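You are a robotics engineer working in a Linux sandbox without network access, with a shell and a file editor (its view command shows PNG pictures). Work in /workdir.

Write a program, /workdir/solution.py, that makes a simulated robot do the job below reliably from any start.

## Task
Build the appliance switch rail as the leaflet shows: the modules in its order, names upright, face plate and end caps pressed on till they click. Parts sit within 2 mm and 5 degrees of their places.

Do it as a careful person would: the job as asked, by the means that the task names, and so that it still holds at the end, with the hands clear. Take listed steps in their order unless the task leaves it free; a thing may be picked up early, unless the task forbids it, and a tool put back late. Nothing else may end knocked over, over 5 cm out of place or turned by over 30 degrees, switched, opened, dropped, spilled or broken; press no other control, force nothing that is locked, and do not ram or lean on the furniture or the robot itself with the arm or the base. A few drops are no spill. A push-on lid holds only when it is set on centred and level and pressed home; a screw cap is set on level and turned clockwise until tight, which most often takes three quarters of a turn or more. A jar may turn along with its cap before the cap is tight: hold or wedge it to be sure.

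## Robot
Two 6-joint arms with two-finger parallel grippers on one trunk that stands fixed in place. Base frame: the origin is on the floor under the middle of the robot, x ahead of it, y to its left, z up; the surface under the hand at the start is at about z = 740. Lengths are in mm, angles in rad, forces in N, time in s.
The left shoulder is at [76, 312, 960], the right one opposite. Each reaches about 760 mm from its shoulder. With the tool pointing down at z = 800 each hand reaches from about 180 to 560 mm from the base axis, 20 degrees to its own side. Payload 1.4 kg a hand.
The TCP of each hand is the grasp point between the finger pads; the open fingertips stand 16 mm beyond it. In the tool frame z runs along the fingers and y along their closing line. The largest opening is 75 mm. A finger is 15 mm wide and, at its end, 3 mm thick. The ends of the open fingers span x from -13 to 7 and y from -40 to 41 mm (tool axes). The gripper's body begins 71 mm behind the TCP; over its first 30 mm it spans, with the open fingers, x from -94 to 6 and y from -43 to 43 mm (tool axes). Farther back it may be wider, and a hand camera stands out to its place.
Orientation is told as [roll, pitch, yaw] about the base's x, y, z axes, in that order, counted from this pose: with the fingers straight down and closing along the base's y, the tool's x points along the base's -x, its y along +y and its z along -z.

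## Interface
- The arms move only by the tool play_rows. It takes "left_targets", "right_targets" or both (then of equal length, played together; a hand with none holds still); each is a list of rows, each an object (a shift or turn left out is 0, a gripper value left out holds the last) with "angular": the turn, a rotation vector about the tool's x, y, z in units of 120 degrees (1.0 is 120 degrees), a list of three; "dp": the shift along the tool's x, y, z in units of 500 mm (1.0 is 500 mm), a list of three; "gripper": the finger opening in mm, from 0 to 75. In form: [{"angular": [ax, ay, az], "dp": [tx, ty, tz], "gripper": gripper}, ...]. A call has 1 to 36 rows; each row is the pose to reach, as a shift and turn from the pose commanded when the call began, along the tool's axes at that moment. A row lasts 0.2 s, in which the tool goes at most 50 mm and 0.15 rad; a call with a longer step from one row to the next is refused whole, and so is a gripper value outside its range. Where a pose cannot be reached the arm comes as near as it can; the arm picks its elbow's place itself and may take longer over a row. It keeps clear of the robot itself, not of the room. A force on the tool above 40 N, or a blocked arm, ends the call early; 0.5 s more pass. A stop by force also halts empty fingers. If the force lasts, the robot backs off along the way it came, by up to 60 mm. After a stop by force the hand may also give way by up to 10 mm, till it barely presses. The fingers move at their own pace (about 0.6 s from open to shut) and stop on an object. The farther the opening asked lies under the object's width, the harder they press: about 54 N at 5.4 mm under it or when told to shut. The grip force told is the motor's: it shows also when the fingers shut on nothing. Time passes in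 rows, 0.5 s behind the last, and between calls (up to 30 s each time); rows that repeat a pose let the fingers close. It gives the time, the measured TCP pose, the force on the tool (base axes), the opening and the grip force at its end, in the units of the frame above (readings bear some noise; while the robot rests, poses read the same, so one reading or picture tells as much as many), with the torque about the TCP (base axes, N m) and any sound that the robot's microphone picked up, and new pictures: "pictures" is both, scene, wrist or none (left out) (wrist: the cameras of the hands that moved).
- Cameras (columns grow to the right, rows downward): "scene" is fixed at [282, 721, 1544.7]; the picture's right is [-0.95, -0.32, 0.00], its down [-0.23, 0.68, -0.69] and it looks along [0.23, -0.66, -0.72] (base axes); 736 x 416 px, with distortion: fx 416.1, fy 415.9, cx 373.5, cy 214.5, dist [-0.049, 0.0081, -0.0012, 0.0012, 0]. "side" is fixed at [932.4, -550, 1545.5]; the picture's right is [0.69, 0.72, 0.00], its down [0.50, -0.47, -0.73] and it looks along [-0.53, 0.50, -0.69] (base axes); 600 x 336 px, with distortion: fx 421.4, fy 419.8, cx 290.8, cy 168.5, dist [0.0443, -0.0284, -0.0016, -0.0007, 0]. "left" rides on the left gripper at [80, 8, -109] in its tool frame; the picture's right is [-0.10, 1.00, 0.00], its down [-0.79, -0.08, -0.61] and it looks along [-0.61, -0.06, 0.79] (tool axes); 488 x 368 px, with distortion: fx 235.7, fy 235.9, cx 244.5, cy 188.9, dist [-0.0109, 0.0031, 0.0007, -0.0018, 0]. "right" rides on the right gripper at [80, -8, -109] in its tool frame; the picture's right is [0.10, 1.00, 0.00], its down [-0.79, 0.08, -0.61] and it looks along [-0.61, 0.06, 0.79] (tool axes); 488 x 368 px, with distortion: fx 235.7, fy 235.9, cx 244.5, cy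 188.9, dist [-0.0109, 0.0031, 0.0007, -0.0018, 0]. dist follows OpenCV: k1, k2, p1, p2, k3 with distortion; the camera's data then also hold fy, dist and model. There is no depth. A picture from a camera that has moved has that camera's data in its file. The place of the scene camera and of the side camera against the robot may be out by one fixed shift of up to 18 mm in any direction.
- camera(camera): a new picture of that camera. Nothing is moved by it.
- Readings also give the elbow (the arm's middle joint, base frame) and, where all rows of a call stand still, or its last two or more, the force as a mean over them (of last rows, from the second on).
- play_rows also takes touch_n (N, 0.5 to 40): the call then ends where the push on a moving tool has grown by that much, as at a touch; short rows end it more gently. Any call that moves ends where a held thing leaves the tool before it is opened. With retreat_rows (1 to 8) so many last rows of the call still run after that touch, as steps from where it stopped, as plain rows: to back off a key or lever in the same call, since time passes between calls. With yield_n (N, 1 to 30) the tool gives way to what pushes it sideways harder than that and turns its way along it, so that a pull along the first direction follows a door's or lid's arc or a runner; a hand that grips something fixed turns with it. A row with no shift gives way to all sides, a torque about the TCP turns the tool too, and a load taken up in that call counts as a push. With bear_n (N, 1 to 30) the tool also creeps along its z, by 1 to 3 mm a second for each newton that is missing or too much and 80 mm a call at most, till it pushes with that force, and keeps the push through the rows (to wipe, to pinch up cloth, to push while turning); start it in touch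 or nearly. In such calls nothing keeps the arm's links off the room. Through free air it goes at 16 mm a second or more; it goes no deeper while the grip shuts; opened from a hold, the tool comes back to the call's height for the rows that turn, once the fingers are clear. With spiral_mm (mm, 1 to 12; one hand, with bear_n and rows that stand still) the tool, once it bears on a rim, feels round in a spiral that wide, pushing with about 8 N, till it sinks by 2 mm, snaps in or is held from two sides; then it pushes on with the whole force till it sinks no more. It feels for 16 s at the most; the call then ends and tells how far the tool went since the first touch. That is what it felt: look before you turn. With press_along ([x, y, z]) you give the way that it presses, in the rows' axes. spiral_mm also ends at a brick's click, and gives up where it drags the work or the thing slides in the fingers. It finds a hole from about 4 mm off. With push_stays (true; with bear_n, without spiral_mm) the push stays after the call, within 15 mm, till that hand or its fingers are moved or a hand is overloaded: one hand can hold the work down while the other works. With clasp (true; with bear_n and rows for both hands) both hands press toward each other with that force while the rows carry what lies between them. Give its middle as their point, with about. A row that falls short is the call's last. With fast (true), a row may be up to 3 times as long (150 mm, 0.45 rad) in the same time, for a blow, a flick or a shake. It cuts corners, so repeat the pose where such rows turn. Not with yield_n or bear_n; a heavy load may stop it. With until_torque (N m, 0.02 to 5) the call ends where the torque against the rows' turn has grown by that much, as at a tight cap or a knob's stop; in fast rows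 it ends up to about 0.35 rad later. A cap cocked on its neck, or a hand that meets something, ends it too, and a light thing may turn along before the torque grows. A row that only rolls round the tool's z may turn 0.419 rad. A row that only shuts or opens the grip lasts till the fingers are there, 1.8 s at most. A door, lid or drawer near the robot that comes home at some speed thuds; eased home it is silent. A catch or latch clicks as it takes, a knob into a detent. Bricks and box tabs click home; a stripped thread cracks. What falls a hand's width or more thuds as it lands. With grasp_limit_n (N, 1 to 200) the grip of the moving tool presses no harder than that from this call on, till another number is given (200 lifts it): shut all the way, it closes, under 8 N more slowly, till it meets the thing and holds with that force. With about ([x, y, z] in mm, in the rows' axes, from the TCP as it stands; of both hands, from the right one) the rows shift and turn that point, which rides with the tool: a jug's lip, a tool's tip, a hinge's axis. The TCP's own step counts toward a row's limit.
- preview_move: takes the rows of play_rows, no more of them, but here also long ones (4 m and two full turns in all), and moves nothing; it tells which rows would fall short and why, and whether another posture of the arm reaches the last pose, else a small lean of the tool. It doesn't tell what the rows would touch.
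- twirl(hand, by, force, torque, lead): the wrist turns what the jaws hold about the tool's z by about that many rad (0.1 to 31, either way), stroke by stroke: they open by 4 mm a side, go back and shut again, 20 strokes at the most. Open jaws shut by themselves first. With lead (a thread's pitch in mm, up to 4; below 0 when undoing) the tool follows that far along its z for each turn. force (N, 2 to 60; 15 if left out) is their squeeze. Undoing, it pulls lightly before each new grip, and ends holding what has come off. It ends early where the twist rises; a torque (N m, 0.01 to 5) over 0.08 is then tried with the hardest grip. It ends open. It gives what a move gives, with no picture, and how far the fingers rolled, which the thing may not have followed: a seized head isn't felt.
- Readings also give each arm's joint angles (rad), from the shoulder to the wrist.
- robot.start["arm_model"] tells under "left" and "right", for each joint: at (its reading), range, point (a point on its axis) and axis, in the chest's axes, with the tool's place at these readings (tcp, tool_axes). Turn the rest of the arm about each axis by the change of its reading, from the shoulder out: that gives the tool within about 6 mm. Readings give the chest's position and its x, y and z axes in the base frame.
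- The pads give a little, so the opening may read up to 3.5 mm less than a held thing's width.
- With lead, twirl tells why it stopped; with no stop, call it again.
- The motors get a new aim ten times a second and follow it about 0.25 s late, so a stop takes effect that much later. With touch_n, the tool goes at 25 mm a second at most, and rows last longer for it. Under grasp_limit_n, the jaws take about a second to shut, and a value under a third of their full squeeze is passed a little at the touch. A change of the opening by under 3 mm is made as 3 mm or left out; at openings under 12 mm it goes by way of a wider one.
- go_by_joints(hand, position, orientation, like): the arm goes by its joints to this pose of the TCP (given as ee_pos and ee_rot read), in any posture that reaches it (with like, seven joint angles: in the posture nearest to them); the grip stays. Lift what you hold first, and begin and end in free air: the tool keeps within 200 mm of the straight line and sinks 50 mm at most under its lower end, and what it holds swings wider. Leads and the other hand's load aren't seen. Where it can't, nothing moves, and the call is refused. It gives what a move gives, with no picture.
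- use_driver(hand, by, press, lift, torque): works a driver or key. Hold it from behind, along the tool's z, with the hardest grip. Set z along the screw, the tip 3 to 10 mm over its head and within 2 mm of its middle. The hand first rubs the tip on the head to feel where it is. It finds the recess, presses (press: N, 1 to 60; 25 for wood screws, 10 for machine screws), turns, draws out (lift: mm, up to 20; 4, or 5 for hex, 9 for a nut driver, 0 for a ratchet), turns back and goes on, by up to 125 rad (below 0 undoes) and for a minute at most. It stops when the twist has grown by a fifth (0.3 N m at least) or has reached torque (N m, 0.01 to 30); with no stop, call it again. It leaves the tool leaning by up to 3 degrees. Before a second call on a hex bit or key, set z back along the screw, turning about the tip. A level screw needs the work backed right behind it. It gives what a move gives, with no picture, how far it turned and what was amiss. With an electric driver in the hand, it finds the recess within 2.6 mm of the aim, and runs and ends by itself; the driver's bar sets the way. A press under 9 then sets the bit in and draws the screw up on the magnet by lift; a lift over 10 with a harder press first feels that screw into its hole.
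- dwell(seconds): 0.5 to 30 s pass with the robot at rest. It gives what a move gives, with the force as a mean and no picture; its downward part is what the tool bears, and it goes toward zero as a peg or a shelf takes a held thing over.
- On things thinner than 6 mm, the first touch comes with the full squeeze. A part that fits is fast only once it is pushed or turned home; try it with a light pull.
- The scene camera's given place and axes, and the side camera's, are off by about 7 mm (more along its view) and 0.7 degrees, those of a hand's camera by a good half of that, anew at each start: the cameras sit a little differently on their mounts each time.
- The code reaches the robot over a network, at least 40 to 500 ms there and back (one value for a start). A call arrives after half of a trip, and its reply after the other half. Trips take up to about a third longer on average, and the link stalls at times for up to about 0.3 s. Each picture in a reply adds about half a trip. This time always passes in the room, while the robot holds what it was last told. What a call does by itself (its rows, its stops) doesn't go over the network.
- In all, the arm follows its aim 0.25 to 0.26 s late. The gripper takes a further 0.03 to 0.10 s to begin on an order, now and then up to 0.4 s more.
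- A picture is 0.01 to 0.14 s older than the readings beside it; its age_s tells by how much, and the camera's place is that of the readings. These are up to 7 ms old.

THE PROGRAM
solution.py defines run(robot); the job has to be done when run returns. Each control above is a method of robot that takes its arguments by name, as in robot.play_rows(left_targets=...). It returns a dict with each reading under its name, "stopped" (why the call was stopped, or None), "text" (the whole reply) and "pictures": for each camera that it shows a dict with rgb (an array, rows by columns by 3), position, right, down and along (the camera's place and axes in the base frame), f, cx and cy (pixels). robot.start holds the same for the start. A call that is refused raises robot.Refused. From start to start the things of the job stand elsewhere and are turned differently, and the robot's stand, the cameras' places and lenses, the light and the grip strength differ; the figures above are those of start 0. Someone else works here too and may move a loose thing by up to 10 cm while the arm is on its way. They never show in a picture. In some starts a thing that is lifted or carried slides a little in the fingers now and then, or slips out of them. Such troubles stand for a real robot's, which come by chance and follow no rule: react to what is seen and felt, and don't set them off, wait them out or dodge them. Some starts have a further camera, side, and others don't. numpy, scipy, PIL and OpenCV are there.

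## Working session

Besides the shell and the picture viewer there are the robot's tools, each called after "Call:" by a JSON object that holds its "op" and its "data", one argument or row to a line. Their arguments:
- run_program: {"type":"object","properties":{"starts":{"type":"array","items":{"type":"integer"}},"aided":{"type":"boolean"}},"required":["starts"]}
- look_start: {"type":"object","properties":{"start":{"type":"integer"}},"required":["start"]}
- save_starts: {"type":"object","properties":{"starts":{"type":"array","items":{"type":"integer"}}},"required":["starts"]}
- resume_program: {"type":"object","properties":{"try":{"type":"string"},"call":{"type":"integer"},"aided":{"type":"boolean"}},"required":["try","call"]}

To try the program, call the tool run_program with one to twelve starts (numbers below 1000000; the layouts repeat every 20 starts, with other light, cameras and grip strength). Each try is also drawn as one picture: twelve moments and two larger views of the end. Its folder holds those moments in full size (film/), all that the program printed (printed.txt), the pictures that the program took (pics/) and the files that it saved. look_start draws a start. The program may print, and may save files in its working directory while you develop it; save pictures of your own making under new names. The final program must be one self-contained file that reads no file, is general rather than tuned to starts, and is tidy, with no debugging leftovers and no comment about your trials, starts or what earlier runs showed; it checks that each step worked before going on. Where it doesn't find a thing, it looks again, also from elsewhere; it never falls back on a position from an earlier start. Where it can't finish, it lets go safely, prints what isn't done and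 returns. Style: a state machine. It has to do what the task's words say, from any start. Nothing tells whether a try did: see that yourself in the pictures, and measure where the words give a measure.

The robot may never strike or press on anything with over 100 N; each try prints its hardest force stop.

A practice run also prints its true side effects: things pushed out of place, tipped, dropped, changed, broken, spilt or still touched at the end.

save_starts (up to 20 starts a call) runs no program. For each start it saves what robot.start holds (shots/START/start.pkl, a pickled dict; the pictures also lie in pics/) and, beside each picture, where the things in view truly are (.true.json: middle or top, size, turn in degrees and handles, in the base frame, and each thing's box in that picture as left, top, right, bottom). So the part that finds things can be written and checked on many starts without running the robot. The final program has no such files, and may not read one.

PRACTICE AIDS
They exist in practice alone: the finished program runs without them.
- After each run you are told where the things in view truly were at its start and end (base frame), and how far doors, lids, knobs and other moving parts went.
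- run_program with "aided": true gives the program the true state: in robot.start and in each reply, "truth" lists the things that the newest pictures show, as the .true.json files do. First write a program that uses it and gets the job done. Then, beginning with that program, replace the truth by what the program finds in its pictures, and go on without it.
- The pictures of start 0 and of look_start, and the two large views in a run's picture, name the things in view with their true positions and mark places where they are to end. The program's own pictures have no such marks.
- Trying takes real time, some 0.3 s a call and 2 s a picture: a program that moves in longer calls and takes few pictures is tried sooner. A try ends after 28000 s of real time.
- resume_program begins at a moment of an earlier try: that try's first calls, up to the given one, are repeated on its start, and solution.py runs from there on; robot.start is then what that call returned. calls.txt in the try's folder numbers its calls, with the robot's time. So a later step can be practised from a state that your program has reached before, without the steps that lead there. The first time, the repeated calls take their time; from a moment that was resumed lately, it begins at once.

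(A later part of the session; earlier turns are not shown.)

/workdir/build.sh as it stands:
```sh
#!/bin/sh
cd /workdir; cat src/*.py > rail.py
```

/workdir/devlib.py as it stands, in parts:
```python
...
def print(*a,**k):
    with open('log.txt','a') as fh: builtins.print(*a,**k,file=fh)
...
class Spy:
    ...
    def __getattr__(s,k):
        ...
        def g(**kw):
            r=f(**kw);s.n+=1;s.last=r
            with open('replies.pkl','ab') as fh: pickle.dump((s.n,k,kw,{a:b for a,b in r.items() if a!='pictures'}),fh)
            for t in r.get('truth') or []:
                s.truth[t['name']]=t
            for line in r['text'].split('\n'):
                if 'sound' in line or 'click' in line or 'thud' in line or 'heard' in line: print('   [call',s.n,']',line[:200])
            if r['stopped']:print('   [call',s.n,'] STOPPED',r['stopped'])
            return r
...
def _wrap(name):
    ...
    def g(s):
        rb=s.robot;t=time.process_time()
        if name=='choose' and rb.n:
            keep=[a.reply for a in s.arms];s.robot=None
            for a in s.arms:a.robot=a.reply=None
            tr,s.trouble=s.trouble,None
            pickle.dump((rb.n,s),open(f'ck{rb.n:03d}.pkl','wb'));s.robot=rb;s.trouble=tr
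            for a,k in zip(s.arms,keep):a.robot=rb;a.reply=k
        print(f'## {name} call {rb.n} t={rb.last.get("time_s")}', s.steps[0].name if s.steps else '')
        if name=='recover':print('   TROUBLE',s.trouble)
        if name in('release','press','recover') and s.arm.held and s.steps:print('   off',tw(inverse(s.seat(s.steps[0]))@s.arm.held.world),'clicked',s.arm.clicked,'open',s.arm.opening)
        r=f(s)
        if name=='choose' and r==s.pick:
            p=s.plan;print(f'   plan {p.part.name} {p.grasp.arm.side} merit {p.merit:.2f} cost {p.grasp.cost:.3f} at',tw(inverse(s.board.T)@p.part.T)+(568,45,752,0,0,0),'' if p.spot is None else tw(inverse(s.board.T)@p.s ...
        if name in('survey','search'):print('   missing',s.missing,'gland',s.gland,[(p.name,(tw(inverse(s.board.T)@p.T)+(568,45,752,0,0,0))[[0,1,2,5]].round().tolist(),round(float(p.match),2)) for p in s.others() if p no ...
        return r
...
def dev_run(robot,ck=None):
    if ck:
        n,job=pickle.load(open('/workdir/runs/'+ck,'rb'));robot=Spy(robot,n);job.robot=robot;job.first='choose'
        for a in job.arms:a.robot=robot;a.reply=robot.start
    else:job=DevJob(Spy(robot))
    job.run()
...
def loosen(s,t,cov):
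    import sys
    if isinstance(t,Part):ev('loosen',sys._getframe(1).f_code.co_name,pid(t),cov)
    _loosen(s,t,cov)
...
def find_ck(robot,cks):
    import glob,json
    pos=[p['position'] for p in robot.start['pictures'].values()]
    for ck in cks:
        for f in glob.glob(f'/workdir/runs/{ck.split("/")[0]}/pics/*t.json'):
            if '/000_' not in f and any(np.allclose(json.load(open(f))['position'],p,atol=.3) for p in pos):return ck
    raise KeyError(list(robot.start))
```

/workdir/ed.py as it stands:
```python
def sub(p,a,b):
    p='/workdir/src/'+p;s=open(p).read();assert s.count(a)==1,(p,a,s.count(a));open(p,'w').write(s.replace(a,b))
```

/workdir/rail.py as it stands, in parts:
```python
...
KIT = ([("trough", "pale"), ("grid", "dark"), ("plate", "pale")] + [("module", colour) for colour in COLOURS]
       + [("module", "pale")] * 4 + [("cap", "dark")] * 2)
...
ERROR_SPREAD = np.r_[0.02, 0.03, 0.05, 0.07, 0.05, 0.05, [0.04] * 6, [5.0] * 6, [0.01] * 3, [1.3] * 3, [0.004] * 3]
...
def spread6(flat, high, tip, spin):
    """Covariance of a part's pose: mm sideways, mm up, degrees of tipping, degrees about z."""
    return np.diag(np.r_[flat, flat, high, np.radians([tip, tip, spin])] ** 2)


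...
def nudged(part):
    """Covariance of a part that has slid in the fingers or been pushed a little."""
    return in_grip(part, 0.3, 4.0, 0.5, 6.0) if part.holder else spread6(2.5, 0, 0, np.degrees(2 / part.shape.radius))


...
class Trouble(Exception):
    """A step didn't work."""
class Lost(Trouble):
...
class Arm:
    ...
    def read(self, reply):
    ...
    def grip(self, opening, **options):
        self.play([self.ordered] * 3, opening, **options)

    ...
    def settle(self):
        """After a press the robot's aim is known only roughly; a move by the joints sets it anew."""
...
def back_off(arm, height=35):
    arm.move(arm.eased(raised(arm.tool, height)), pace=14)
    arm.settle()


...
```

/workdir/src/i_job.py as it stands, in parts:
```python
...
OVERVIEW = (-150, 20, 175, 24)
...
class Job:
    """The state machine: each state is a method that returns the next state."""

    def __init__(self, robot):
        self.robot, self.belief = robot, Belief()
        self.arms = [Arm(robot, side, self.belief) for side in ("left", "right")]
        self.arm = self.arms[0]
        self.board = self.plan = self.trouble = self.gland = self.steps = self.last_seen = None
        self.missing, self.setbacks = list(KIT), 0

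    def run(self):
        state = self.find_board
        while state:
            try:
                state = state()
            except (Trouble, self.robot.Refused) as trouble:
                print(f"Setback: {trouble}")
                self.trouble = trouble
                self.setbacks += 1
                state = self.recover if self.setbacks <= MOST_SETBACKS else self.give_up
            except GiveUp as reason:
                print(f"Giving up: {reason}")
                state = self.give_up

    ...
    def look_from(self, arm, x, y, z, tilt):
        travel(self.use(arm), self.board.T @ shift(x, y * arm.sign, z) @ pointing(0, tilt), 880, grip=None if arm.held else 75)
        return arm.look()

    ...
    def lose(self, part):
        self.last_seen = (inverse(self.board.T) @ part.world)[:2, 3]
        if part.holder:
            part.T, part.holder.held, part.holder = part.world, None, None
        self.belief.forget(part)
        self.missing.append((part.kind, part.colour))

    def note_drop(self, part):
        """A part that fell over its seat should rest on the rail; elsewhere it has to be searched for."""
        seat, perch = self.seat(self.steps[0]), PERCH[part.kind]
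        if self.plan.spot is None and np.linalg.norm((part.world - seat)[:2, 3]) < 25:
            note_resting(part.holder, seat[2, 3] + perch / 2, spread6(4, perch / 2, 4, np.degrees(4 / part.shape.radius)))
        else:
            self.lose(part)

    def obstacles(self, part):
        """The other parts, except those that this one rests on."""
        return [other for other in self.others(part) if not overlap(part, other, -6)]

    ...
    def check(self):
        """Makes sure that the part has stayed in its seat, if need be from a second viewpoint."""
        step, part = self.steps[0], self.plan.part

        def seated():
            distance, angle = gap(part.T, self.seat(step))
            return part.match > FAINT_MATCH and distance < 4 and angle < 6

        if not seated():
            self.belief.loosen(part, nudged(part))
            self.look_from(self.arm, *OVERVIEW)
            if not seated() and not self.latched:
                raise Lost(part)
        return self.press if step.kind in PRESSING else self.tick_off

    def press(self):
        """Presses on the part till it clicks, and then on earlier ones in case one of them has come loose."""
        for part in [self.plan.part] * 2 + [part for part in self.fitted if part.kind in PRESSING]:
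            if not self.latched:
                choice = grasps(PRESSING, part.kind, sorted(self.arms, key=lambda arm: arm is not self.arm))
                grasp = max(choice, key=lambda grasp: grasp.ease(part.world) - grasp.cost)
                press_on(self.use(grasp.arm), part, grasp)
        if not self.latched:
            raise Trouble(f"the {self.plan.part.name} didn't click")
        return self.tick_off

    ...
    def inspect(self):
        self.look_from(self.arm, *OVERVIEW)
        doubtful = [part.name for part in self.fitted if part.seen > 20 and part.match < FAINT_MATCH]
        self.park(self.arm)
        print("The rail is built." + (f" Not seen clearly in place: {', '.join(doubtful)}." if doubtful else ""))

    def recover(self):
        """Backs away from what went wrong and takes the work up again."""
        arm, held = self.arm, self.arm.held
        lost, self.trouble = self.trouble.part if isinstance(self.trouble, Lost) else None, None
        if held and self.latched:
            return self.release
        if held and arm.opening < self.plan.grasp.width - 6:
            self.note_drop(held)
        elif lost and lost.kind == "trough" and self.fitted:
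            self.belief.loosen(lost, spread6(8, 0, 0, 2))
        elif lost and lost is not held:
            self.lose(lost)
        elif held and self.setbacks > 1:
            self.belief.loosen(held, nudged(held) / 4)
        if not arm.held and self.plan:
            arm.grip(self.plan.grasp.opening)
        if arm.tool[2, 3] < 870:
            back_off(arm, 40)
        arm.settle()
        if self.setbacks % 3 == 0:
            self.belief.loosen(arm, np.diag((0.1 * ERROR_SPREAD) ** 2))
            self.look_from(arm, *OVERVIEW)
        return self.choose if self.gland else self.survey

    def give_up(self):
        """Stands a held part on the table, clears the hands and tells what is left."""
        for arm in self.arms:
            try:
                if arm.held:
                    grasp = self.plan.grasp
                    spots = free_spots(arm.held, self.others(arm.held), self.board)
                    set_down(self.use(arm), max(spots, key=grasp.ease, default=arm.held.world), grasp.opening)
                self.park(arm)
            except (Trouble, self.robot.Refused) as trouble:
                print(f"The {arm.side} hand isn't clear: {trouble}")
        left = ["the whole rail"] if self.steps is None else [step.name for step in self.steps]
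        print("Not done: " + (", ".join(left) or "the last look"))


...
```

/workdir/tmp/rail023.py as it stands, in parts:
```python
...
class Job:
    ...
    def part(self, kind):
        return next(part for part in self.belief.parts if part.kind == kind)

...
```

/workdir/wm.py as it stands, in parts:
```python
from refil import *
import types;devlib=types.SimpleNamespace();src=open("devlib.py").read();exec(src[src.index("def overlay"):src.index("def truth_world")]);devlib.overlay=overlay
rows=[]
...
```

```bash
cd /workdir && python - <<'EOF'
from ed import sub
p='i_job.py'
s=open('src/'+p).read();i=s.index('    def recover(self):');j=s.index('    def give_up(self):')
s=s[:i]+'''    def recover(self):
        """Backs away from what went wrong and takes the work up again."""
        arm = self.arm
        if arm.held and self.latched:
            return self.release
        if self.resume == self.choose:
            self.take_stock(self.trouble.part if isinstance(self.trouble, Lost) else None)
            if self.plan and not arm.held:
                arm.grip(self.plan.grasp.opening)
        if arm.tool[2, 3] < 870:
            back_off(arm, 40)
        arm.settle()
        if self.board and self.setbacks % 3 == 0:
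            self.belief.loosen(arm, np.diag((0.1 * ERROR_SPREAD) ** 2))
            self.look_from(arm, *OVERVIEW)
        return self.check if self.latched else self.resume

'''+s[j:]
open('src/'+p,'w').write(s)
sub(p,'''    def obstacles(self, part):''','''    def take_stock(self, lost):
        """After a setback, gives up what is no longer sure."""
        held = self.arm.held
        if held and self.arm.opening < self.plan.grasp.width - 6:
            self.note_drop(held)
        elif lost and lost.kind == "trough" and self.fitted:
            self.belief.loosen(lost, spread6(8, 0, 0, 2))
        elif lost and lost is not held:
            self.lose(lost)
        elif held and self.setbacks > 1:
            self.belief.loosen(held, nudged(held) / 4)

    def obstacles(self, part):''')
sub(p,'''        self.missing, self.setbacks = list(KIT), 0
''','''        self.missing, self.setbacks, self.resume = list(KIT), 0, self.find_board
''')
sub(p,'''        state = self.find_board
        while state:
            try:
                state = state()
''','''        state = self.find_board
        while state:
            if state in (self.survey, self.choose, self.check):
                self.resume = state
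            try:
                state = state()
''')
sub(p,'''            if not seated() and not self.latched:
                raise Lost(part)
''','''            if not seated() and not self.latched:
                self.resume = self.choose
                raise Lost(part)
''')
sub(p,'''        if not self.latched:
            raise Trouble(f"the {self.plan.part.name} didn't click")
''','''        if not self.latched:
            self.resume = self.choose
            raise Trouble(f"the {self.plan.part.name} didn't click")
''')
sub(p,'''"""The state machine: each state is a method that returns the next state."""''','''"""The state machine: each state is a method that returns the next state.

    find_board, survey, read_leaflet; then for each step choose, pick, fit, release, check, press and
    tick_off; at last inspect. A setback leads through recover to the state noted in resume.
    """''')
s=open('devlib.py').read()
s=s.replace("'clicked',s.arm.clicked","'latched',s.latched").replace("if name in('release','press','recover')","if name in('release','recover')")
s=s.replace("keep=[a.reply for a in s.arms];s.robot=None","keep=[a.reply for a in s.arms];s.robot=None;s.resume=None").replace("s.robot=rb;s.trouble=tr","s.robot=rb;s.trouble=tr;s.resume=s.choose")
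s=s.replace("        for a in job.arms:a.robot=robot;a.reply=robot.start\n    else","        for a in job.arms:a.robot=robot;a.reply=robot.start;a.clicks=getattr(a,'clicks',0)\n    else")
s=s.replace("if 'sound' in line or 'click' in line or 'thud' in line or 'heard' in line: print('   [call',s.n,']',line[:200])","if 'heard' in line: print('   [call',s.n,']',line[:200],[r[x+'_ft_force'] for x in('left','right') if x+'_targets' in kw],'bear' if 'bear_n' in kw else '')")
open('devlib.py','w').write(s)
EOF
./build.sh; grep -n "clicked\|lead_part\|press_home" rail.py devlib.py; cat > solution.py <<'EOF'
import sys;sys.path.insert(0,'/workdir')
from devlib import *
def run(robot): dev_run(robot,find_ck(robot,['025_start413/ck227.pkl','025_start418/ck231.pkl']))
EOF
```

```text
rail.py:1496:        """Whether one more part has clicked home than those that are ticked off."""
```

Call:
{"op": "resume_program", "data": {
  "try": "025_start413",
  "call": 227
}}

```text
start 413: the program ran to its end; ended at 497 s after 88 calls; force stops 0; side effects: none; picture: runs/029_start413/film.png
truly, at the start (base frame, mm): module grid middle [571.0, 45.0, 768.0], turned -90.0 degrees; red hob module middle [493.0, -225.0, 774.0], turned -90.0 degrees; white fuse module middle [493.0, 250.0, 774.0], turned -90.0 degrees; blue fridge module middle [568.0, 415.0, 774.0], turned -90.0 degrees; white fuse module middle [493.0, 380.0, 774.0], turned -90.0 degrees; yellow hood module middle [493.0, 315.0, 774.0], turned -90.0 degrees; white fuse module middle [568.0, -325.0, 774.0], turned -90.0 degrees; green washer module middle [493.0, -160.0, 774.0], turned -90.0 degrees; white fuse module middle [493.0, -290.0, 774.0], turned -90.0 degrees; face plate middle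 [656.0, 45.0, 767.0], turned -90.0 degrees; end cap middle [493.0, 445.0, 766.0], turned -90.0 degrees; end cap middle [493.0, -355.0, 766.0], turned -90.0 degrees; aluminium trough middle [484.0, 56.0, 769.0], turned -90.0 degrees; switch kit board middle [568.0, 45.0, 751.0], turned -90.0 degrees
truly, at the end (base frame, mm): module grid middle [484.0, 44.0, 786.0], turned -90.0 degrees; red hob module middle [484.0, 143.0, 788.0], turned -90.0 degrees; white fuse module middle [484.0, 59.0, 788.0], turned -90.0 degrees; blue fridge module middle [484.0, 87.0, 788.0], turned -90.0 degrees; white fuse module middle [484.0, 115.0, 788.0], turned -90.0 degrees; yellow hood module middle [484.0, 31.0, 788.0], turned -90.0 degrees; white fuse module middle [484.0, -53.0, 788.0], turned -90.0 degrees; green washer module middle [484.0, -25.0, 788.0], turned -90.0 degrees; white fuse module middle [484.0, 3.0, 788.0], turned -90.0 degrees; face plate middle [484.0, 44.0, 793.0], turned -90.0 degrees; end cap middle [483.0, 182.0, 790.0], turned -89.0 degrees; end cap middle [484.0, -94.0, 790.0], turned -90.0 degrees; aluminium trough middle [484.0, 55.0, 769.0], turned -90.0 degrees; switch kit board middle [568.0, 45.0, 751.0], turned -90.0 degrees
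truly, parts that move: laser bracket slides from 0 (shut) to 160 (open) mm: -0 at the start, -0 to -0 on the way, -0 at the end; laser pole crank turns from 0 (shut) to 2880 (open) degrees: -0 at the start, -0 to -0 on the way, -0 at the end
The rail is built.
```

```bash
cd /workdir; ls; cat runs/029_start413/log.txt | tail -80
```

```text
__pycache__
a1.py
a2.py
a3.py
build.sh
c1.py
c2.py
c3.py
c4.py
ck1.py
ck2.py
ck3.py
ck4.py
dev.py
dev_solution.py
devlib.py
ed.py
f1.py
f2.py
g1.py
g2.py
g3.py
g4.py
g5.py
id1.py
id2.py
kin.py
lf1.py
lf2.py
lf3.py
lf4.py
lf5.py
lf6.py
lg.sh
mc1.py
mkev.py
mklf.py
mksv.py
mont.py
ms1.py
pics
r1.py
rail.py
refil.py
rep.py
rfall.sh
rot.py
runs
shots
sl.py
solution.py
src
start0
summ.py
surv.py
sv1.py
sv2.py
sv3.py
sv4.py
sv5.py
sv6.py
t1.py
t10.py
t11.py
t12.py
t13.py
t2.py
t3.py
t4.py
t5.py
t6.py
t7.py
t8.py
t9.py
tk1.py
tk2.py
tk3.py
tmp
trk.py
v
wb0.py
wb1.py
wb2.py
wb3.py
wb4.py
wm.py
## choose call 227 t=351.7 face plate
   plan face plate left merit 0.82 cost 0.025 at [388.4 213.9 740.8   0.   -0.1  -0.3]  cpu 0.0
## pick call 227 t=351.7 face plate
look 230 left corr [-1.7  1.5 -1.5 -0.1 -0.  -0. ] board:117/0.89 trough:106/0.96 grid:23/0.87 plate:529/0.98 cpu 0.2
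look 232 left corr [ 0.7  0.2 -0.3 -0.  -0.  -0. ] board:50/0.70 trough:59/0.93 plate:559/0.93 cpu 0.2
## fit call 233 t=364.6 face plate
look 235 left corr [ 1.2 -0.8  0.9  0.2  0.   0.1] board:53/0.92 plate:516/0.92 fuse:40/1.00 blue:37/0.89 green:28/0.79 fuse:46/0.87 yellow:45/0.80 fuse:31/0.68 fuse:23/0.78 cpu 0.5
look 237 left corr [ 0.1  0.3  0.4  0.1  0.  -0. ] board:50/0.94 plate:516/0.92 fuse:23/1.00 blue:25/0.96 green:20/0.95 fuse:24/0.96 yellow:23/0.87 fuse:21/0.90 fuse:34/0.50 cpu 0.2
look 239 left corr [ 0.2 -0.3  0.3  0.1  0.1 -0. ] board:49/0.92 plate:515/0.89 fuse:32/1.00 blue:32/0.84 green:29/0.76 fuse:30/0.93 yellow:29/0.86 fuse:28/0.89 fuse:27/0.74 cpu 0.2
look 241 left corr [ 0.3  0.4 -0.  -0.  -0.  -0.1] board:52/0.92 plate:515/0.87 fuse:31/0.94 blue:36/0.94 green:34/0.88 fuse:32/0.97 yellow:31/0.90 fuse:35/0.94 fuse:33/0.88 cpu 0.2
look 243 left corr [-0.4  0.   0.3  0.   0.   0. ] board:53/0.92 plate:515/0.86 fuse:28/0.96 blue:37/0.95 green:33/0.97 fuse:38/0.84 yellow:39/0.87 fuse:36/0.94 fuse:28/0.86 cpu 0.2
look 245 left corr [-0.4 -1.2  0.9 -0.2 -0.1  0. ] board:40/0.90 plate:195/0.91 fuse:48/0.94 blue:52/0.98 green:46/0.89 fuse:49/0.96 yellow:48/0.85 fuse:46/0.98 fuse:44/0.89 cpu 0.2
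## release call 245 t=None face plate
   off [ 0.1 -0.3  0.4 -0.4 -0.3  0.1] latched False open 53.3
look 248 left corr [ 0.1 -0.2 -0.5 -0.1  0.  -0. ] board:59/0.95 plate:209/0.99 fuse:27/1.00 blue:52/0.98 green:46/0.93 fuse:52/0.96 yellow:49/0.94 fuse:48/0.96 fuse:46/1.00 cpu 0.2
   after [-0.3 -0.6  0.1  0.  -0.  -0. ] 209 0.99
## press call 248 t=None face plate
look 251 left corr [-0.3 -0.   0.2  0.   0.   0. ] board:67/0.96 plate:132/0.84 fuse:21/1.00 blue:52/0.94 green:46/0.89 fuse:52/0.94 yellow:49/0.88 fuse:48/0.96 fuse:46/1.00 cpu 0.2
look 253 left corr [ 0.3  0.1 -0.4 -0.  -0.   0. ] board:67/0.97 plate:131/0.87 fuse:21/1.00 blue:52/0.96 green:46/0.93 fuse:52/0.92 yellow:49/0.88 fuse:48/0.98 fuse:46/1.00 cpu 0.2
look 255 left corr [-0.1  0.4 -0.3 -0.  -0.   0. ] board:62/0.95 plate:133/0.77 fuse:23/1.00 blue:52/0.96 green:46/0.87 fuse:52/0.94 yellow:48/0.83 fuse:48/0.96 fuse:46/0.98 cpu 0.2
   [call 256 ] heard: snap [[-0.5, -0.6, 21.9]] 
look 259 left corr [ 1.2 -0.1 -0.4 -0.   0.2 -0.1] board:129/0.84 trough:25/0.44 plate:188/0.99 blue:52/0.92 green:48/0.94 fuse:52/0.98 yellow:50/0.94 fuse:48/0.96 fuse:46/1.00 cap:29/1.00 cpu 0.2
## choose call 259 t=None end cap
   plan end cap left merit 0.80 cost 0.050 at [493.8 445.1 753.9  -0.1   0.    0. ]  cpu 0.1
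## pick call 259 t=None end cap
look 261 left corr [-3.8  1.3 -1.3  0.1 -0.4  0.1] board:128/1.00 cap:105/0.71 cpu 0.1
look 263 left corr [-0.4  0.   0.2  0.  -0.1  0. ] board:93/1.00 cap:105/0.70 cpu 0.1
## fit call 264 t=408.4 end cap
look 266 left corr [ 1.  -0.9  0.6 -0.1  0.2 -0. ] board:48/0.85 trough:75/0.83 plate:138/0.98 fuse:48/0.88 blue:46/0.89 red:46/0.96 fuse:27/0.96 cap:77/0.94 cpu 0.2
look 268 left corr [ 0.5  0.   0.3 -0.1 -0.  -0. ] board:45/0.87 trough:57/0.74 plate:150/0.97 fuse:46/0.98 blue:46/0.96 red:52/0.81 cap:77/0.96 cpu 0.2
look 270 left corr [-0.  -0.2  0.3  0.   0.  -0. ] board:46/0.83 trough:68/0.76 plate:158/0.97 fuse:46/0.93 blue:46/0.91 red:52/0.88 fuse:19/0.95 cap:77/0.88 cpu 0.2
look 273 left corr [ 1.4  0.4 -0.4  0.1  0.1 -0. ] board:41/0.90 trough:50/0.64 plate:107/0.99 fuse:46/0.96 blue:25/1.00 red:52/0.98 cap:77/1.00 cpu 0.2
## release call 273 t=None end cap
   off [-0.7  0.   3.5 -0.3  0.3  0. ] latched False open 52.9
look 276 left corr [ 0.2 -0.3  0.3 -0.1 -0.1  0.1] board:81/0.78 trough:50/0.66 plate:190/0.99 fuse:48/0.96 blue:46/0.91 red:52/0.88 fuse:46/1.00 yellow:29/1.00 cap:105/0.91 cpu 0.2
   after [ 0.4 -1.6  0.   0.1 -0.  -0.2] 105 0.91
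## press call 276 t=None end cap
look 279 left corr [ 0.9  0.5 -0.5 -0.1 -0.  -0.1] board:68/0.90 trough:50/0.72 plate:77/1.00 fuse:36/1.00 blue:41/0.93 red:29/0.97 fuse:46/1.00 yellow:44/1.00 fuse:25/1.00 cap:98/0.94 cpu 0.2
   [call 280 ] heard: snap [[-1.1, 1.2, 23.3]] 
look 283 left corr [-1.3 -0.6  0.4  0.   0.1  0.1] board:116/0.84 trough:50/0.62 plate:137/0.93 fuse:35/1.00 blue:35/0.97 green:44/0.91 red:40/0.95 fuse:39/1.00 yellow:46/0.98 fuse:46/1.00 fuse:44/0.93 cap:105/0.93 cpu 0.2
## choose call 283 t=None end cap
   plan end cap right merit 0.85 cost 0.000 at [ 492.6 -354.6  753.6   -0.2   -0.    -0. ]  cpu 0.0
## pick call 283 t=None end cap
look 286 right corr [-2.3 -0.5 -2.9  0.3 -0.2  0. ] board:157/0.99 trough:18/0.78 cap:105/0.94 cpu 0.1
look 288 right corr [ 0.1 -0.3 -0.1  0.1  0.  -0. ] board:139/1.00 cap:105/1.00 cpu 0.1
look 290 right corr [ 0.6 -0.1 -0.   0.   0.   0. ] board:112/1.00 cap:105/1.00 cpu 0.1
## fit call 291 t=455.2 end cap
look 293 right corr [ 0.3  0.9  2.3 -0.2  0.1 -0.1] board:59/0.81 trough:95/0.88 plate:228/0.97 blue:29/0.86 green:46/0.87 fuse:44/1.00 yellow:46/0.91 fuse:46/1.00 fuse:27/1.00 cap:75/0.77 cpu 0.2
look 295 right corr [ 0.  -0.5 -0.5 -0.  -0.   0. ] board:57/0.82 trough:79/0.92 plate:200/0.97 green:46/0.85 fuse:23/1.00 yellow:46/1.00 fuse:47/0.98 fuse:48/0.96 cap:74/0.96 cpu 0.2
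look 298 right corr [ 1.5 -0.1 -0.1 -0.   0.   0.1] board:50/0.88 trough:50/0.84 plate:125/0.96 green:46/0.93 fuse:41/1.00 fuse:52/0.92 cap:74/0.78 cpu 0.2
## release call 298 t=None end cap
   off [-0.4  0.8  0.9 -0.   0.4  0. ] latched False open 52.9
look 301 right corr [ 0.5 -0.2  0.6  0.   0.   0.1] board:52/0.88 trough:50/0.78 plate:213/0.94 blue:20/0.85 green:46/0.83 fuse:46/1.00 yellow:46/0.93 fuse:46/0.98 fuse:52/1.00 cap:105/0.77 cpu 0.2
   after [-0.4  0.9  0.1  0.1 -0.  -0.2] 105 0.77
## press call 301 t=None end cap
look 304 right corr [-0.7  0.  -0.2 -0.   0.  -0. ] board:67/0.88 trough:50/0.84 plate:70/0.91 blue:17/0.65 green:34/1.00 fuse:36/1.00 yellow:36/1.00 fuse:35/1.00 fuse:36/1.00 cap:97/0.73 cpu 0.2
look 306 right corr [-0.4  0.1  0.2 -0.   0.   0. ] board:67/0.88 trough:50/0.84 plate:72/0.94 blue:16/0.81 green:33/1.00 fuse:35/1.00 yellow:36/0.97 fuse:35/1.00 fuse:35/1.00 cap:96/0.78 cpu 0.2
look 308 right corr [-0.2  0.3  0.1  0.   0.  -0. ] board:69/0.88 trough:50/0.80 plate:69/0.94 blue:22/0.86 green:35/1.00 fuse:44/1.00 yellow:41/0.98 fuse:36/1.00 fuse:33/1.00 cap:97/0.77 cpu 0.2
   [call 309 ] heard: snap [[1.0, 0.3, 19.9]] 
look 312 right corr [-0.   0.4  0.7  0.  -0.   0. ] board:114/0.88 trough:50/0.50 plate:144/0.88 fuse:46/1.00 blue:46/0.72 green:37/1.00 red:44/0.86 fuse:46/1.00 yellow:46/1.00 fuse:36/1.00 fuse:43/1.00 cap:105/0.85 cap:37/1.00 cpu 0.2
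## choose call 312 t=None 
## inspect call 312 t=None 
look 314 right corr [ 0.1 -1.2  1.   0.1 -0.6 -0.2] board:301/0.97 trough:98/0.83 plate:616/0.85 fuse:56/0.93 blue:56/0.91 green:57/0.86 red:56/0.93 fuse:57/0.79 yellow:52/0.83 fuse:52/0.60 fuse:56/0.96 cap:91/0.95 cap:90/0.94 cpu 0.3
   final gri:0/0.00 fac:616/0.85 fus:56/0.93 blu:56/0.91 gre:57/0.86 red:56/0.93 fus:57/0.79 yel:52/0.83 fus:52/0.60 fus:56/0.96 end:91/0.95 end:90/0.94
```

```bash
cd /workdir; cat src/i_job.py
```

```text
# --------------------------------------------------------------------------- the job

FIT = {"grid": fit_grid, "module": fit_module, "plate": fit_plate, "cap": fit_cap}
SEAT_Z = {"grid": TROUGH_HIGH - GRID_SINK, "module": TROUGH_HIGH - GRID_SINK + GRID_HIGH - MODULE_SINK,
          "plate": TROUGH_HIGH, "cap": TROUGH_HIGH - PIN_LONG}
# How far above its seat a part stays when it hasn't gone in.
PERCH = {"grid": GRID_SINK, "module": MODULE_SINK, "plate": 12.2, "cap": PIN_LONG}
# For each kind, the plainest first: the least match that counts as found, and the height of its rack on the board.
FINDING = {"trough": (0.74, 0), "grid": (0.62, 8), "plate": (0.66, 8), "cap": (0.76, 2), "module": (0.46, 0)}
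# Places of the TCP in the board's frame, y toward the arm's own side, and the hand's tilt in degrees.
OVERVIEW = (-150, 20, 175, 24)
VIEWPOINTS = [(-165, 250, 200, 24), (-110, 300, 150, 22), OVERVIEW]
MORE_VIEWPOINTS = [(-70, 340, 140, 24), (-120, 170, 150, 20), (-90, 0, 150, 28), (-200, 100, 170, 12), (-200, 330, 170, 12)]
# The arm, its y in the board's frame, and the hand's yaw and tilt in degrees.
LEAFLET_VIEWS = [("left", -20, -14, 57), ("left", -20, -32, 62), ("left", 20, 8, 62), ("left", 0, -10, 52),
                 ("right", -80, 0, 58), ("right", -150, -10, 55), ("left", 130, 0, 55)]
MOST_SETBACKS = 10


class GiveUp(Exception):
    """The job can't be finished."""


class Step:
    """A part of some kind and colour that belongs at y along the trough."""

    def __init__(self, kind, colour, y=0.0):
        self.kind, self.colour, self.y = kind, colour, y
        self.name, self.place = name_of(kind, colour), shift(0, y, SEAT_Z[kind])


class Job:
    """The state machine: each state is a method that returns the next state.

    find_board, survey, read_leaflet; then for each step choose, pick, fit, release, check, press and
    tick_off; at last inspect. A setback leads through recover to the state noted in resume.
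    """

    def __init__(self, robot):
        self.robot, self.belief = robot, Belief()
        self.arms = [Arm(robot, side, self.belief) for side in ("left", "right")]
        self.board = self.plan = self.trouble = self.gland = self.steps = self.last_seen = None
        self.missing, self.setbacks, self.resume = list(KIT), 0, self.find_board

    def run(self):
        state = self.find_board
        while state:
            if state in (self.survey, self.choose, self.check):
                self.resume = state
            try:
                state = state()
            except (Trouble, self.robot.Refused) as trouble:
                print(f"Setback: {trouble}")
                self.trouble = trouble
                self.setbacks += 1
                state = self.recover if self.setbacks <= MOST_SETBACKS else self.give_up
            except GiveUp as reason:
                print(f"Giving up: {reason}")
                state = self.give_up

    # ----- helpers

    @property
    def trough(self):
        return next(part for part in self.belief.parts if part.kind == "trough")

    @property
    def fitted(self):
        return [part for part in self.belief.parts if part.base]

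    @property
    def latched(self):
        """Whether one more part has clicked home than those that are ticked off."""
        return sum(arm.clicks for arm in self.arms) > sum(part.kind in PRESSING for part in self.fitted)

    def others(self, part=None):
        return [other for other in self.belief.parts if other not in (part, self.board)]

    def seat(self, step):
        return self.trough.T @ step.place

    def park(self, arm):
        rest = shift(330, 330 * arm.sign, 960) @ pointing(0, 0)
        if gap(arm.tool, rest)[0] > 40:
            travel(arm, rest, 900)

    def use(self, arm):
        """Makes room for an arm."""
        if arm is not self.arm:
            self.park(self.arm)
        self.arm = arm
        arm.settle()
        return arm

    def look_from(self, arm, x, y, z, tilt):
        travel(self.use(arm), self.board.T @ shift(x, y * arm.sign, z) @ pointing(0, tilt), 880, grip=None if arm.held else 75)
        return arm.look()

    def discover(self, views, x, y, half, astray):
        """Takes in the missing parts that the pictures show around a place in the board's frame."""
        for kind, (least, rack) in FINDING.items():
            if all(kind != wanted for wanted, _ in self.missing):
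                continue
            found = []
            for view, height in product(views, {rack, 0, TABLE_Z - BOARD_Z} if astray else [rack]):
                high = 1.5 if height > 0 else 0.3
                for part in candidates(view, kind, np.eye(4), self.board.T @ shift(x, y, height), half, self.others(), high):
                    on_board = np.all(np.abs((inverse(self.board.T) @ part.T)[:2, 3]) < BOARD_HALF)
                    if part.match > least and on_board == (height >= 0):
                        found.append((part, high))
            for part, high in sorted(found, key=lambda entry: -entry[0].match):
                if (kind, part.colour) in self.missing and not any(overlap(part, other, -3) for other in self.others()):
                    self.missing.remove((kind, part.colour))
                    self.belief.enter(part, spread6(3.0, high, 0.2, np.degrees(2.5 / part.shape.radius)))
            if kind in LONG and any(kind == wanted for wanted, _ in self.missing):
                break
        self.belief.observe(self.arm, views[-1])
        if self.gland is None and ("trough", "pale") not in self.missing:
            self.gland = gland_side(views, self.trough)
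            if self.gland is None:
                self.lose(self.trough)

    def mistaken(self, view, part):
        """Whether a picture shows that a small loose part isn't what or where it is thought to be."""
        if part.base or part.holder or part.kind in LONG or part.seen < 60:
            return False
        return part.match < FAINT_MATCH or colour_of(view, part, self.belief.parts) in {"pale", *COLOURS} - {part.colour}

    def lose(self, part):
        self.last_seen = (inverse(self.board.T) @ part.world)[:2, 3]
        if part.holder:
            part.T, part.holder.held, part.holder = part.world, None, None
        self.belief.forget(part)
        self.missing.append((part.kind, part.colour))

    def note_drop(self, part):
        """A part that fell over its seat should rest on the rail; elsewhere it has to be searched for."""
        seat, perch = self.seat(self.steps[0]), PERCH[part.kind]
        if self.plan.spot is None and np.linalg.norm((part.world - seat)[:2, 3]) < 25:
            note_resting(part.holder, seat[2, 3] + perch / 2, spread6(4, perch / 2, 4, np.degrees(4 / part.shape.radius)))
        else:
            self.lose(part)

    def take_stock(self, lost):
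        """After a setback, gives up what is no longer sure."""
        held = self.arm.held
        if held and self.arm.opening < self.plan.grasp.width - 6:
            self.note_drop(held)
        elif lost and lost.kind == "trough" and self.fitted:
            self.belief.loosen(lost, spread6(8, 0, 0, 2))
        elif lost and lost is not held:
            self.lose(lost)
        elif held and self.setbacks > 1:
            self.belief.loosen(held, nudged(held) / 4)

    def obstacles(self, part):
        """The other parts, except those that this one rests on."""
        return [other for other in self.others(part) if not overlap(part, other, -6)]

    def best_plan(self, step):
        """The best way to bring a fitting part to its seat, or else nearer to it."""
        parts = [part for part in self.others() if (part.kind, part.colour) == (step.kind, step.colour) and not part.base]
        seat = self.seat(step)
        plans = [plan for part in parts for plan in direct_plans(part, seat, self.arms, self.obstacles(part))]
        plans = plans or [plan for part in parts for plan in relay_plans(part, seat, self.arms, self.others(part), self.board)]
        if not plans:
            raise GiveUp(f"no hand can get at the {step.name}")
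        return max(plans, key=lambda plan: plan.merit)

    # ----- states

    def find_board(self):
        pictures = self.robot.start["pictures"]
        for name in ("scene", "side", "scene"):
            if name in pictures:
                fit, T = find_board(View(pictures[name]))
                if fit > 0.35:
                    self.board = Part("board", T)
                    self.belief.anchor(self.board, self.arms, 14, 1.2)
                    return self.survey
                for arm in self.arms:
                    self.park(self.use(arm))
                pictures = {**pictures, **self.robot.camera(camera="scene")["pictures"]}
        raise GiveUp("the board with the kit isn't to be seen")

    def survey(self):
        views = [self.look_from(arm, *viewpoint) for arm in self.arms[::-1] for viewpoint in VIEWPOINTS]
        self.discover(views, 0, 0, np.add(BOARD_HALF, 10), False)
        return self.choose

    def search(self):
        """Looks for what is missing: first around where it was, then all over."""
        if self.last_seen is not None:
            x, y = self.last_seen
            for dx, dy in ((-40, 0), (-70, 90), (-70, -90), (-130, 0)):
                arm = self.arms[int(y + dy < -30)]
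                view = self.look_from(arm, np.clip(x + dx, -240, -50), np.clip(y + dy, -400, 400) * arm.sign, 135, 14)
                self.discover([view], x, y, (170, 170), True)
                if not self.missing:
                    return self.choose
        for viewpoint, arm in product(MORE_VIEWPOINTS + VIEWPOINTS, self.arms):
            view = self.look_from(arm, *viewpoint)
            for part in self.others():
                if self.mistaken(view, part):
                    self.lose(part)
            self.discover([view], -50, 0, np.add(BOARD_HALF, 100), True)
            if not self.missing:
                return self.choose
        raise GiveUp("can't find: " + ", ".join(name_of(*thing) for thing in self.missing))

    def read_leaflet(self):
        for side, y, yaw, tilt in LEAFLET_VIEWS:
            arm = self.use(self.arms[side == "right"])
            travel(arm, self.board.T @ shift(100, y, 130) @ pointing(yaw, tilt), 880, grip=75)
            order = read_leaflet(arm.snap())
            if order:
                modules = [Step("module", colour, y * self.gland) for colour, y in zip(order, SLOT_Y)]
                modules.sort(key=lambda step: step.colour not in COLOURS)
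                self.steps = [Step("grid", "dark"), *modules, Step("plate", "pale"), Step("cap", "dark", CAP_Y), Step("cap", "dark", -CAP_Y)]
                return self.choose
        raise GiveUp("the leaflet can't be read")

    def choose(self):
        if self.missing:
            return self.search
        if self.steps is None:
            return self.read_leaflet
        if not self.steps:
            return self.inspect
        if self.plan and self.plan.part.holder:
            self.use(self.plan.grasp.arm)
            return self.fit if self.plan.spot is None else self.put_aside
        if not self.fitted:
            # Later the rail would be in the way of a far reach for the face plate.
            self.plan = self.best_plan(next(step for step in self.steps if step.kind == "plate"))
            if self.plan.spot is not None:
                return self.pick
        self.plan = self.best_plan(self.steps[0])
        return self.pick

    def pick(self):
        part, grasp = self.plan.part, self.plan.grasp
        arm = self.use(grasp.arm)
        view = approach(arm, part, grasp)
        if self.mistaken(view, part):
            raise Lost(part)
        if part.colour in COLOURS and upside_down(view, Part("module", part.T @ turn(Z, 90 - 90 * self.gland))):
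            part.T = part.T @ turn(Z, 180)
            self.belief.enter(part, spread6(1.5, 0.3, 0.2, 2))
            return self.choose
        take(arm, part, grasp)
        return self.fit if self.plan.spot is None else self.put_aside

    def put_aside(self):
        set_down(self.arm, self.plan.spot, self.plan.grasp.opening)
        return self.choose

    def fit(self):
        arm, step, part = self.arm, self.steps[0], self.plan.part
        FIT[step.kind](arm, lambda: self.seat(step), np.sign(step.y))
        arm.look(touching=True)
        off = to_twist(inverse(self.seat(step)) @ part.world)
        if not self.latched and (off[2] > (5 if step.kind == "cap" else 4) or np.linalg.norm(off[:2]) > 5):
            raise Trouble(f"the {step.name} didn't go in")
        return self.release

    def release(self):
        self.belief.loosen(self.trough, spread6(0.5, 0, 0, 0.1))
        let_go(self.arm, 42 if self.steps[0].kind == "module" else self.plan.grasp.opening, self.seat(self.steps[0]))
        return self.check

    def check(self):
        """Makes sure that the part has stayed in its seat, if need be from a second viewpoint."""
        step, part = self.steps[0], self.plan.part

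        def seated():
            distance, angle = gap(part.T, self.seat(step))
            return part.match > FAINT_MATCH and distance < 4 and angle < 6

        if not seated():
            self.belief.loosen(part, nudged(part))
            self.look_from(self.arm, *OVERVIEW)
            if not seated() and not self.latched:
                self.resume = self.choose
                raise Lost(part)
        return self.press if step.kind in PRESSING else self.tick_off

    def press(self):
        """Presses on the part till it clicks, and then on earlier ones in case one of them has come loose."""
        for part in [self.plan.part] * 2 + [part for part in self.fitted if part.kind in PRESSING]:
            if not self.latched:
                choice = grasps(PRESSING, part.kind, sorted(self.arms, key=lambda arm: arm is not self.arm))
                grasp = max(choice, key=lambda grasp: grasp.ease(part.world) - grasp.cost)
                press_on(self.use(grasp.arm), part, grasp)
        if not self.latched:
            self.resume = self.choose
            raise Trouble(f"the {self.plan.part.name} didn't click")
        return self.tick_off

    def tick_off(self):
        self.belief.attach(self.plan.part, self.trough, self.steps.pop(0).place)
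        self.setbacks = 0
        return self.choose

    def inspect(self):
        self.look_from(self.arm, *OVERVIEW)
        doubtful = [part.name for part in self.fitted if part.seen > 20 and part.match < FAINT_MATCH]
        self.park(self.arm)
        print("The rail is built." + (f" Not seen clearly in place: {', '.join(doubtful)}." if doubtful else ""))

    def recover(self):
        """Backs away from what went wrong and takes the work up again."""
        arm = self.arm
        if arm.held and self.latched:
            return self.release
        if self.resume == self.choose:
            self.take_stock(self.trouble.part if isinstance(self.trouble, Lost) else None)
            if self.plan and not arm.held:
                arm.grip(self.plan.grasp.opening)
        if arm.tool[2, 3] < 870:
            back_off(arm, 40)
        arm.settle()
        if self.board and self.setbacks % 3 == 0:
            self.belief.loosen(arm, np.diag((0.1 * ERROR_SPREAD) ** 2))
            self.look_from(arm, *OVERVIEW)
        return self.check if self.latched else self.resume

    def give_up(self):
        """Stands a held part on the table, clears the hands and tells what is left."""
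        for arm in self.arms:
            try:
                if arm.held:
                    grasp = self.plan.grasp
                    spots = free_spots(arm.held, self.others(arm.held), self.board)
                    set_down(self.use(arm), max(spots, key=grasp.ease, default=arm.held.world), grasp.opening)
                self.park(arm)
            except (Trouble, self.robot.Refused) as trouble:
                print(f"The {arm.side} hand isn't clear: {trouble}")
        left = ["the whole rail"] if self.steps is None else [step.name for step in self.steps]
        print("Not done: " + (", ".join(left) or "the last look"))


def run(robot):
    Job(robot).run()
```

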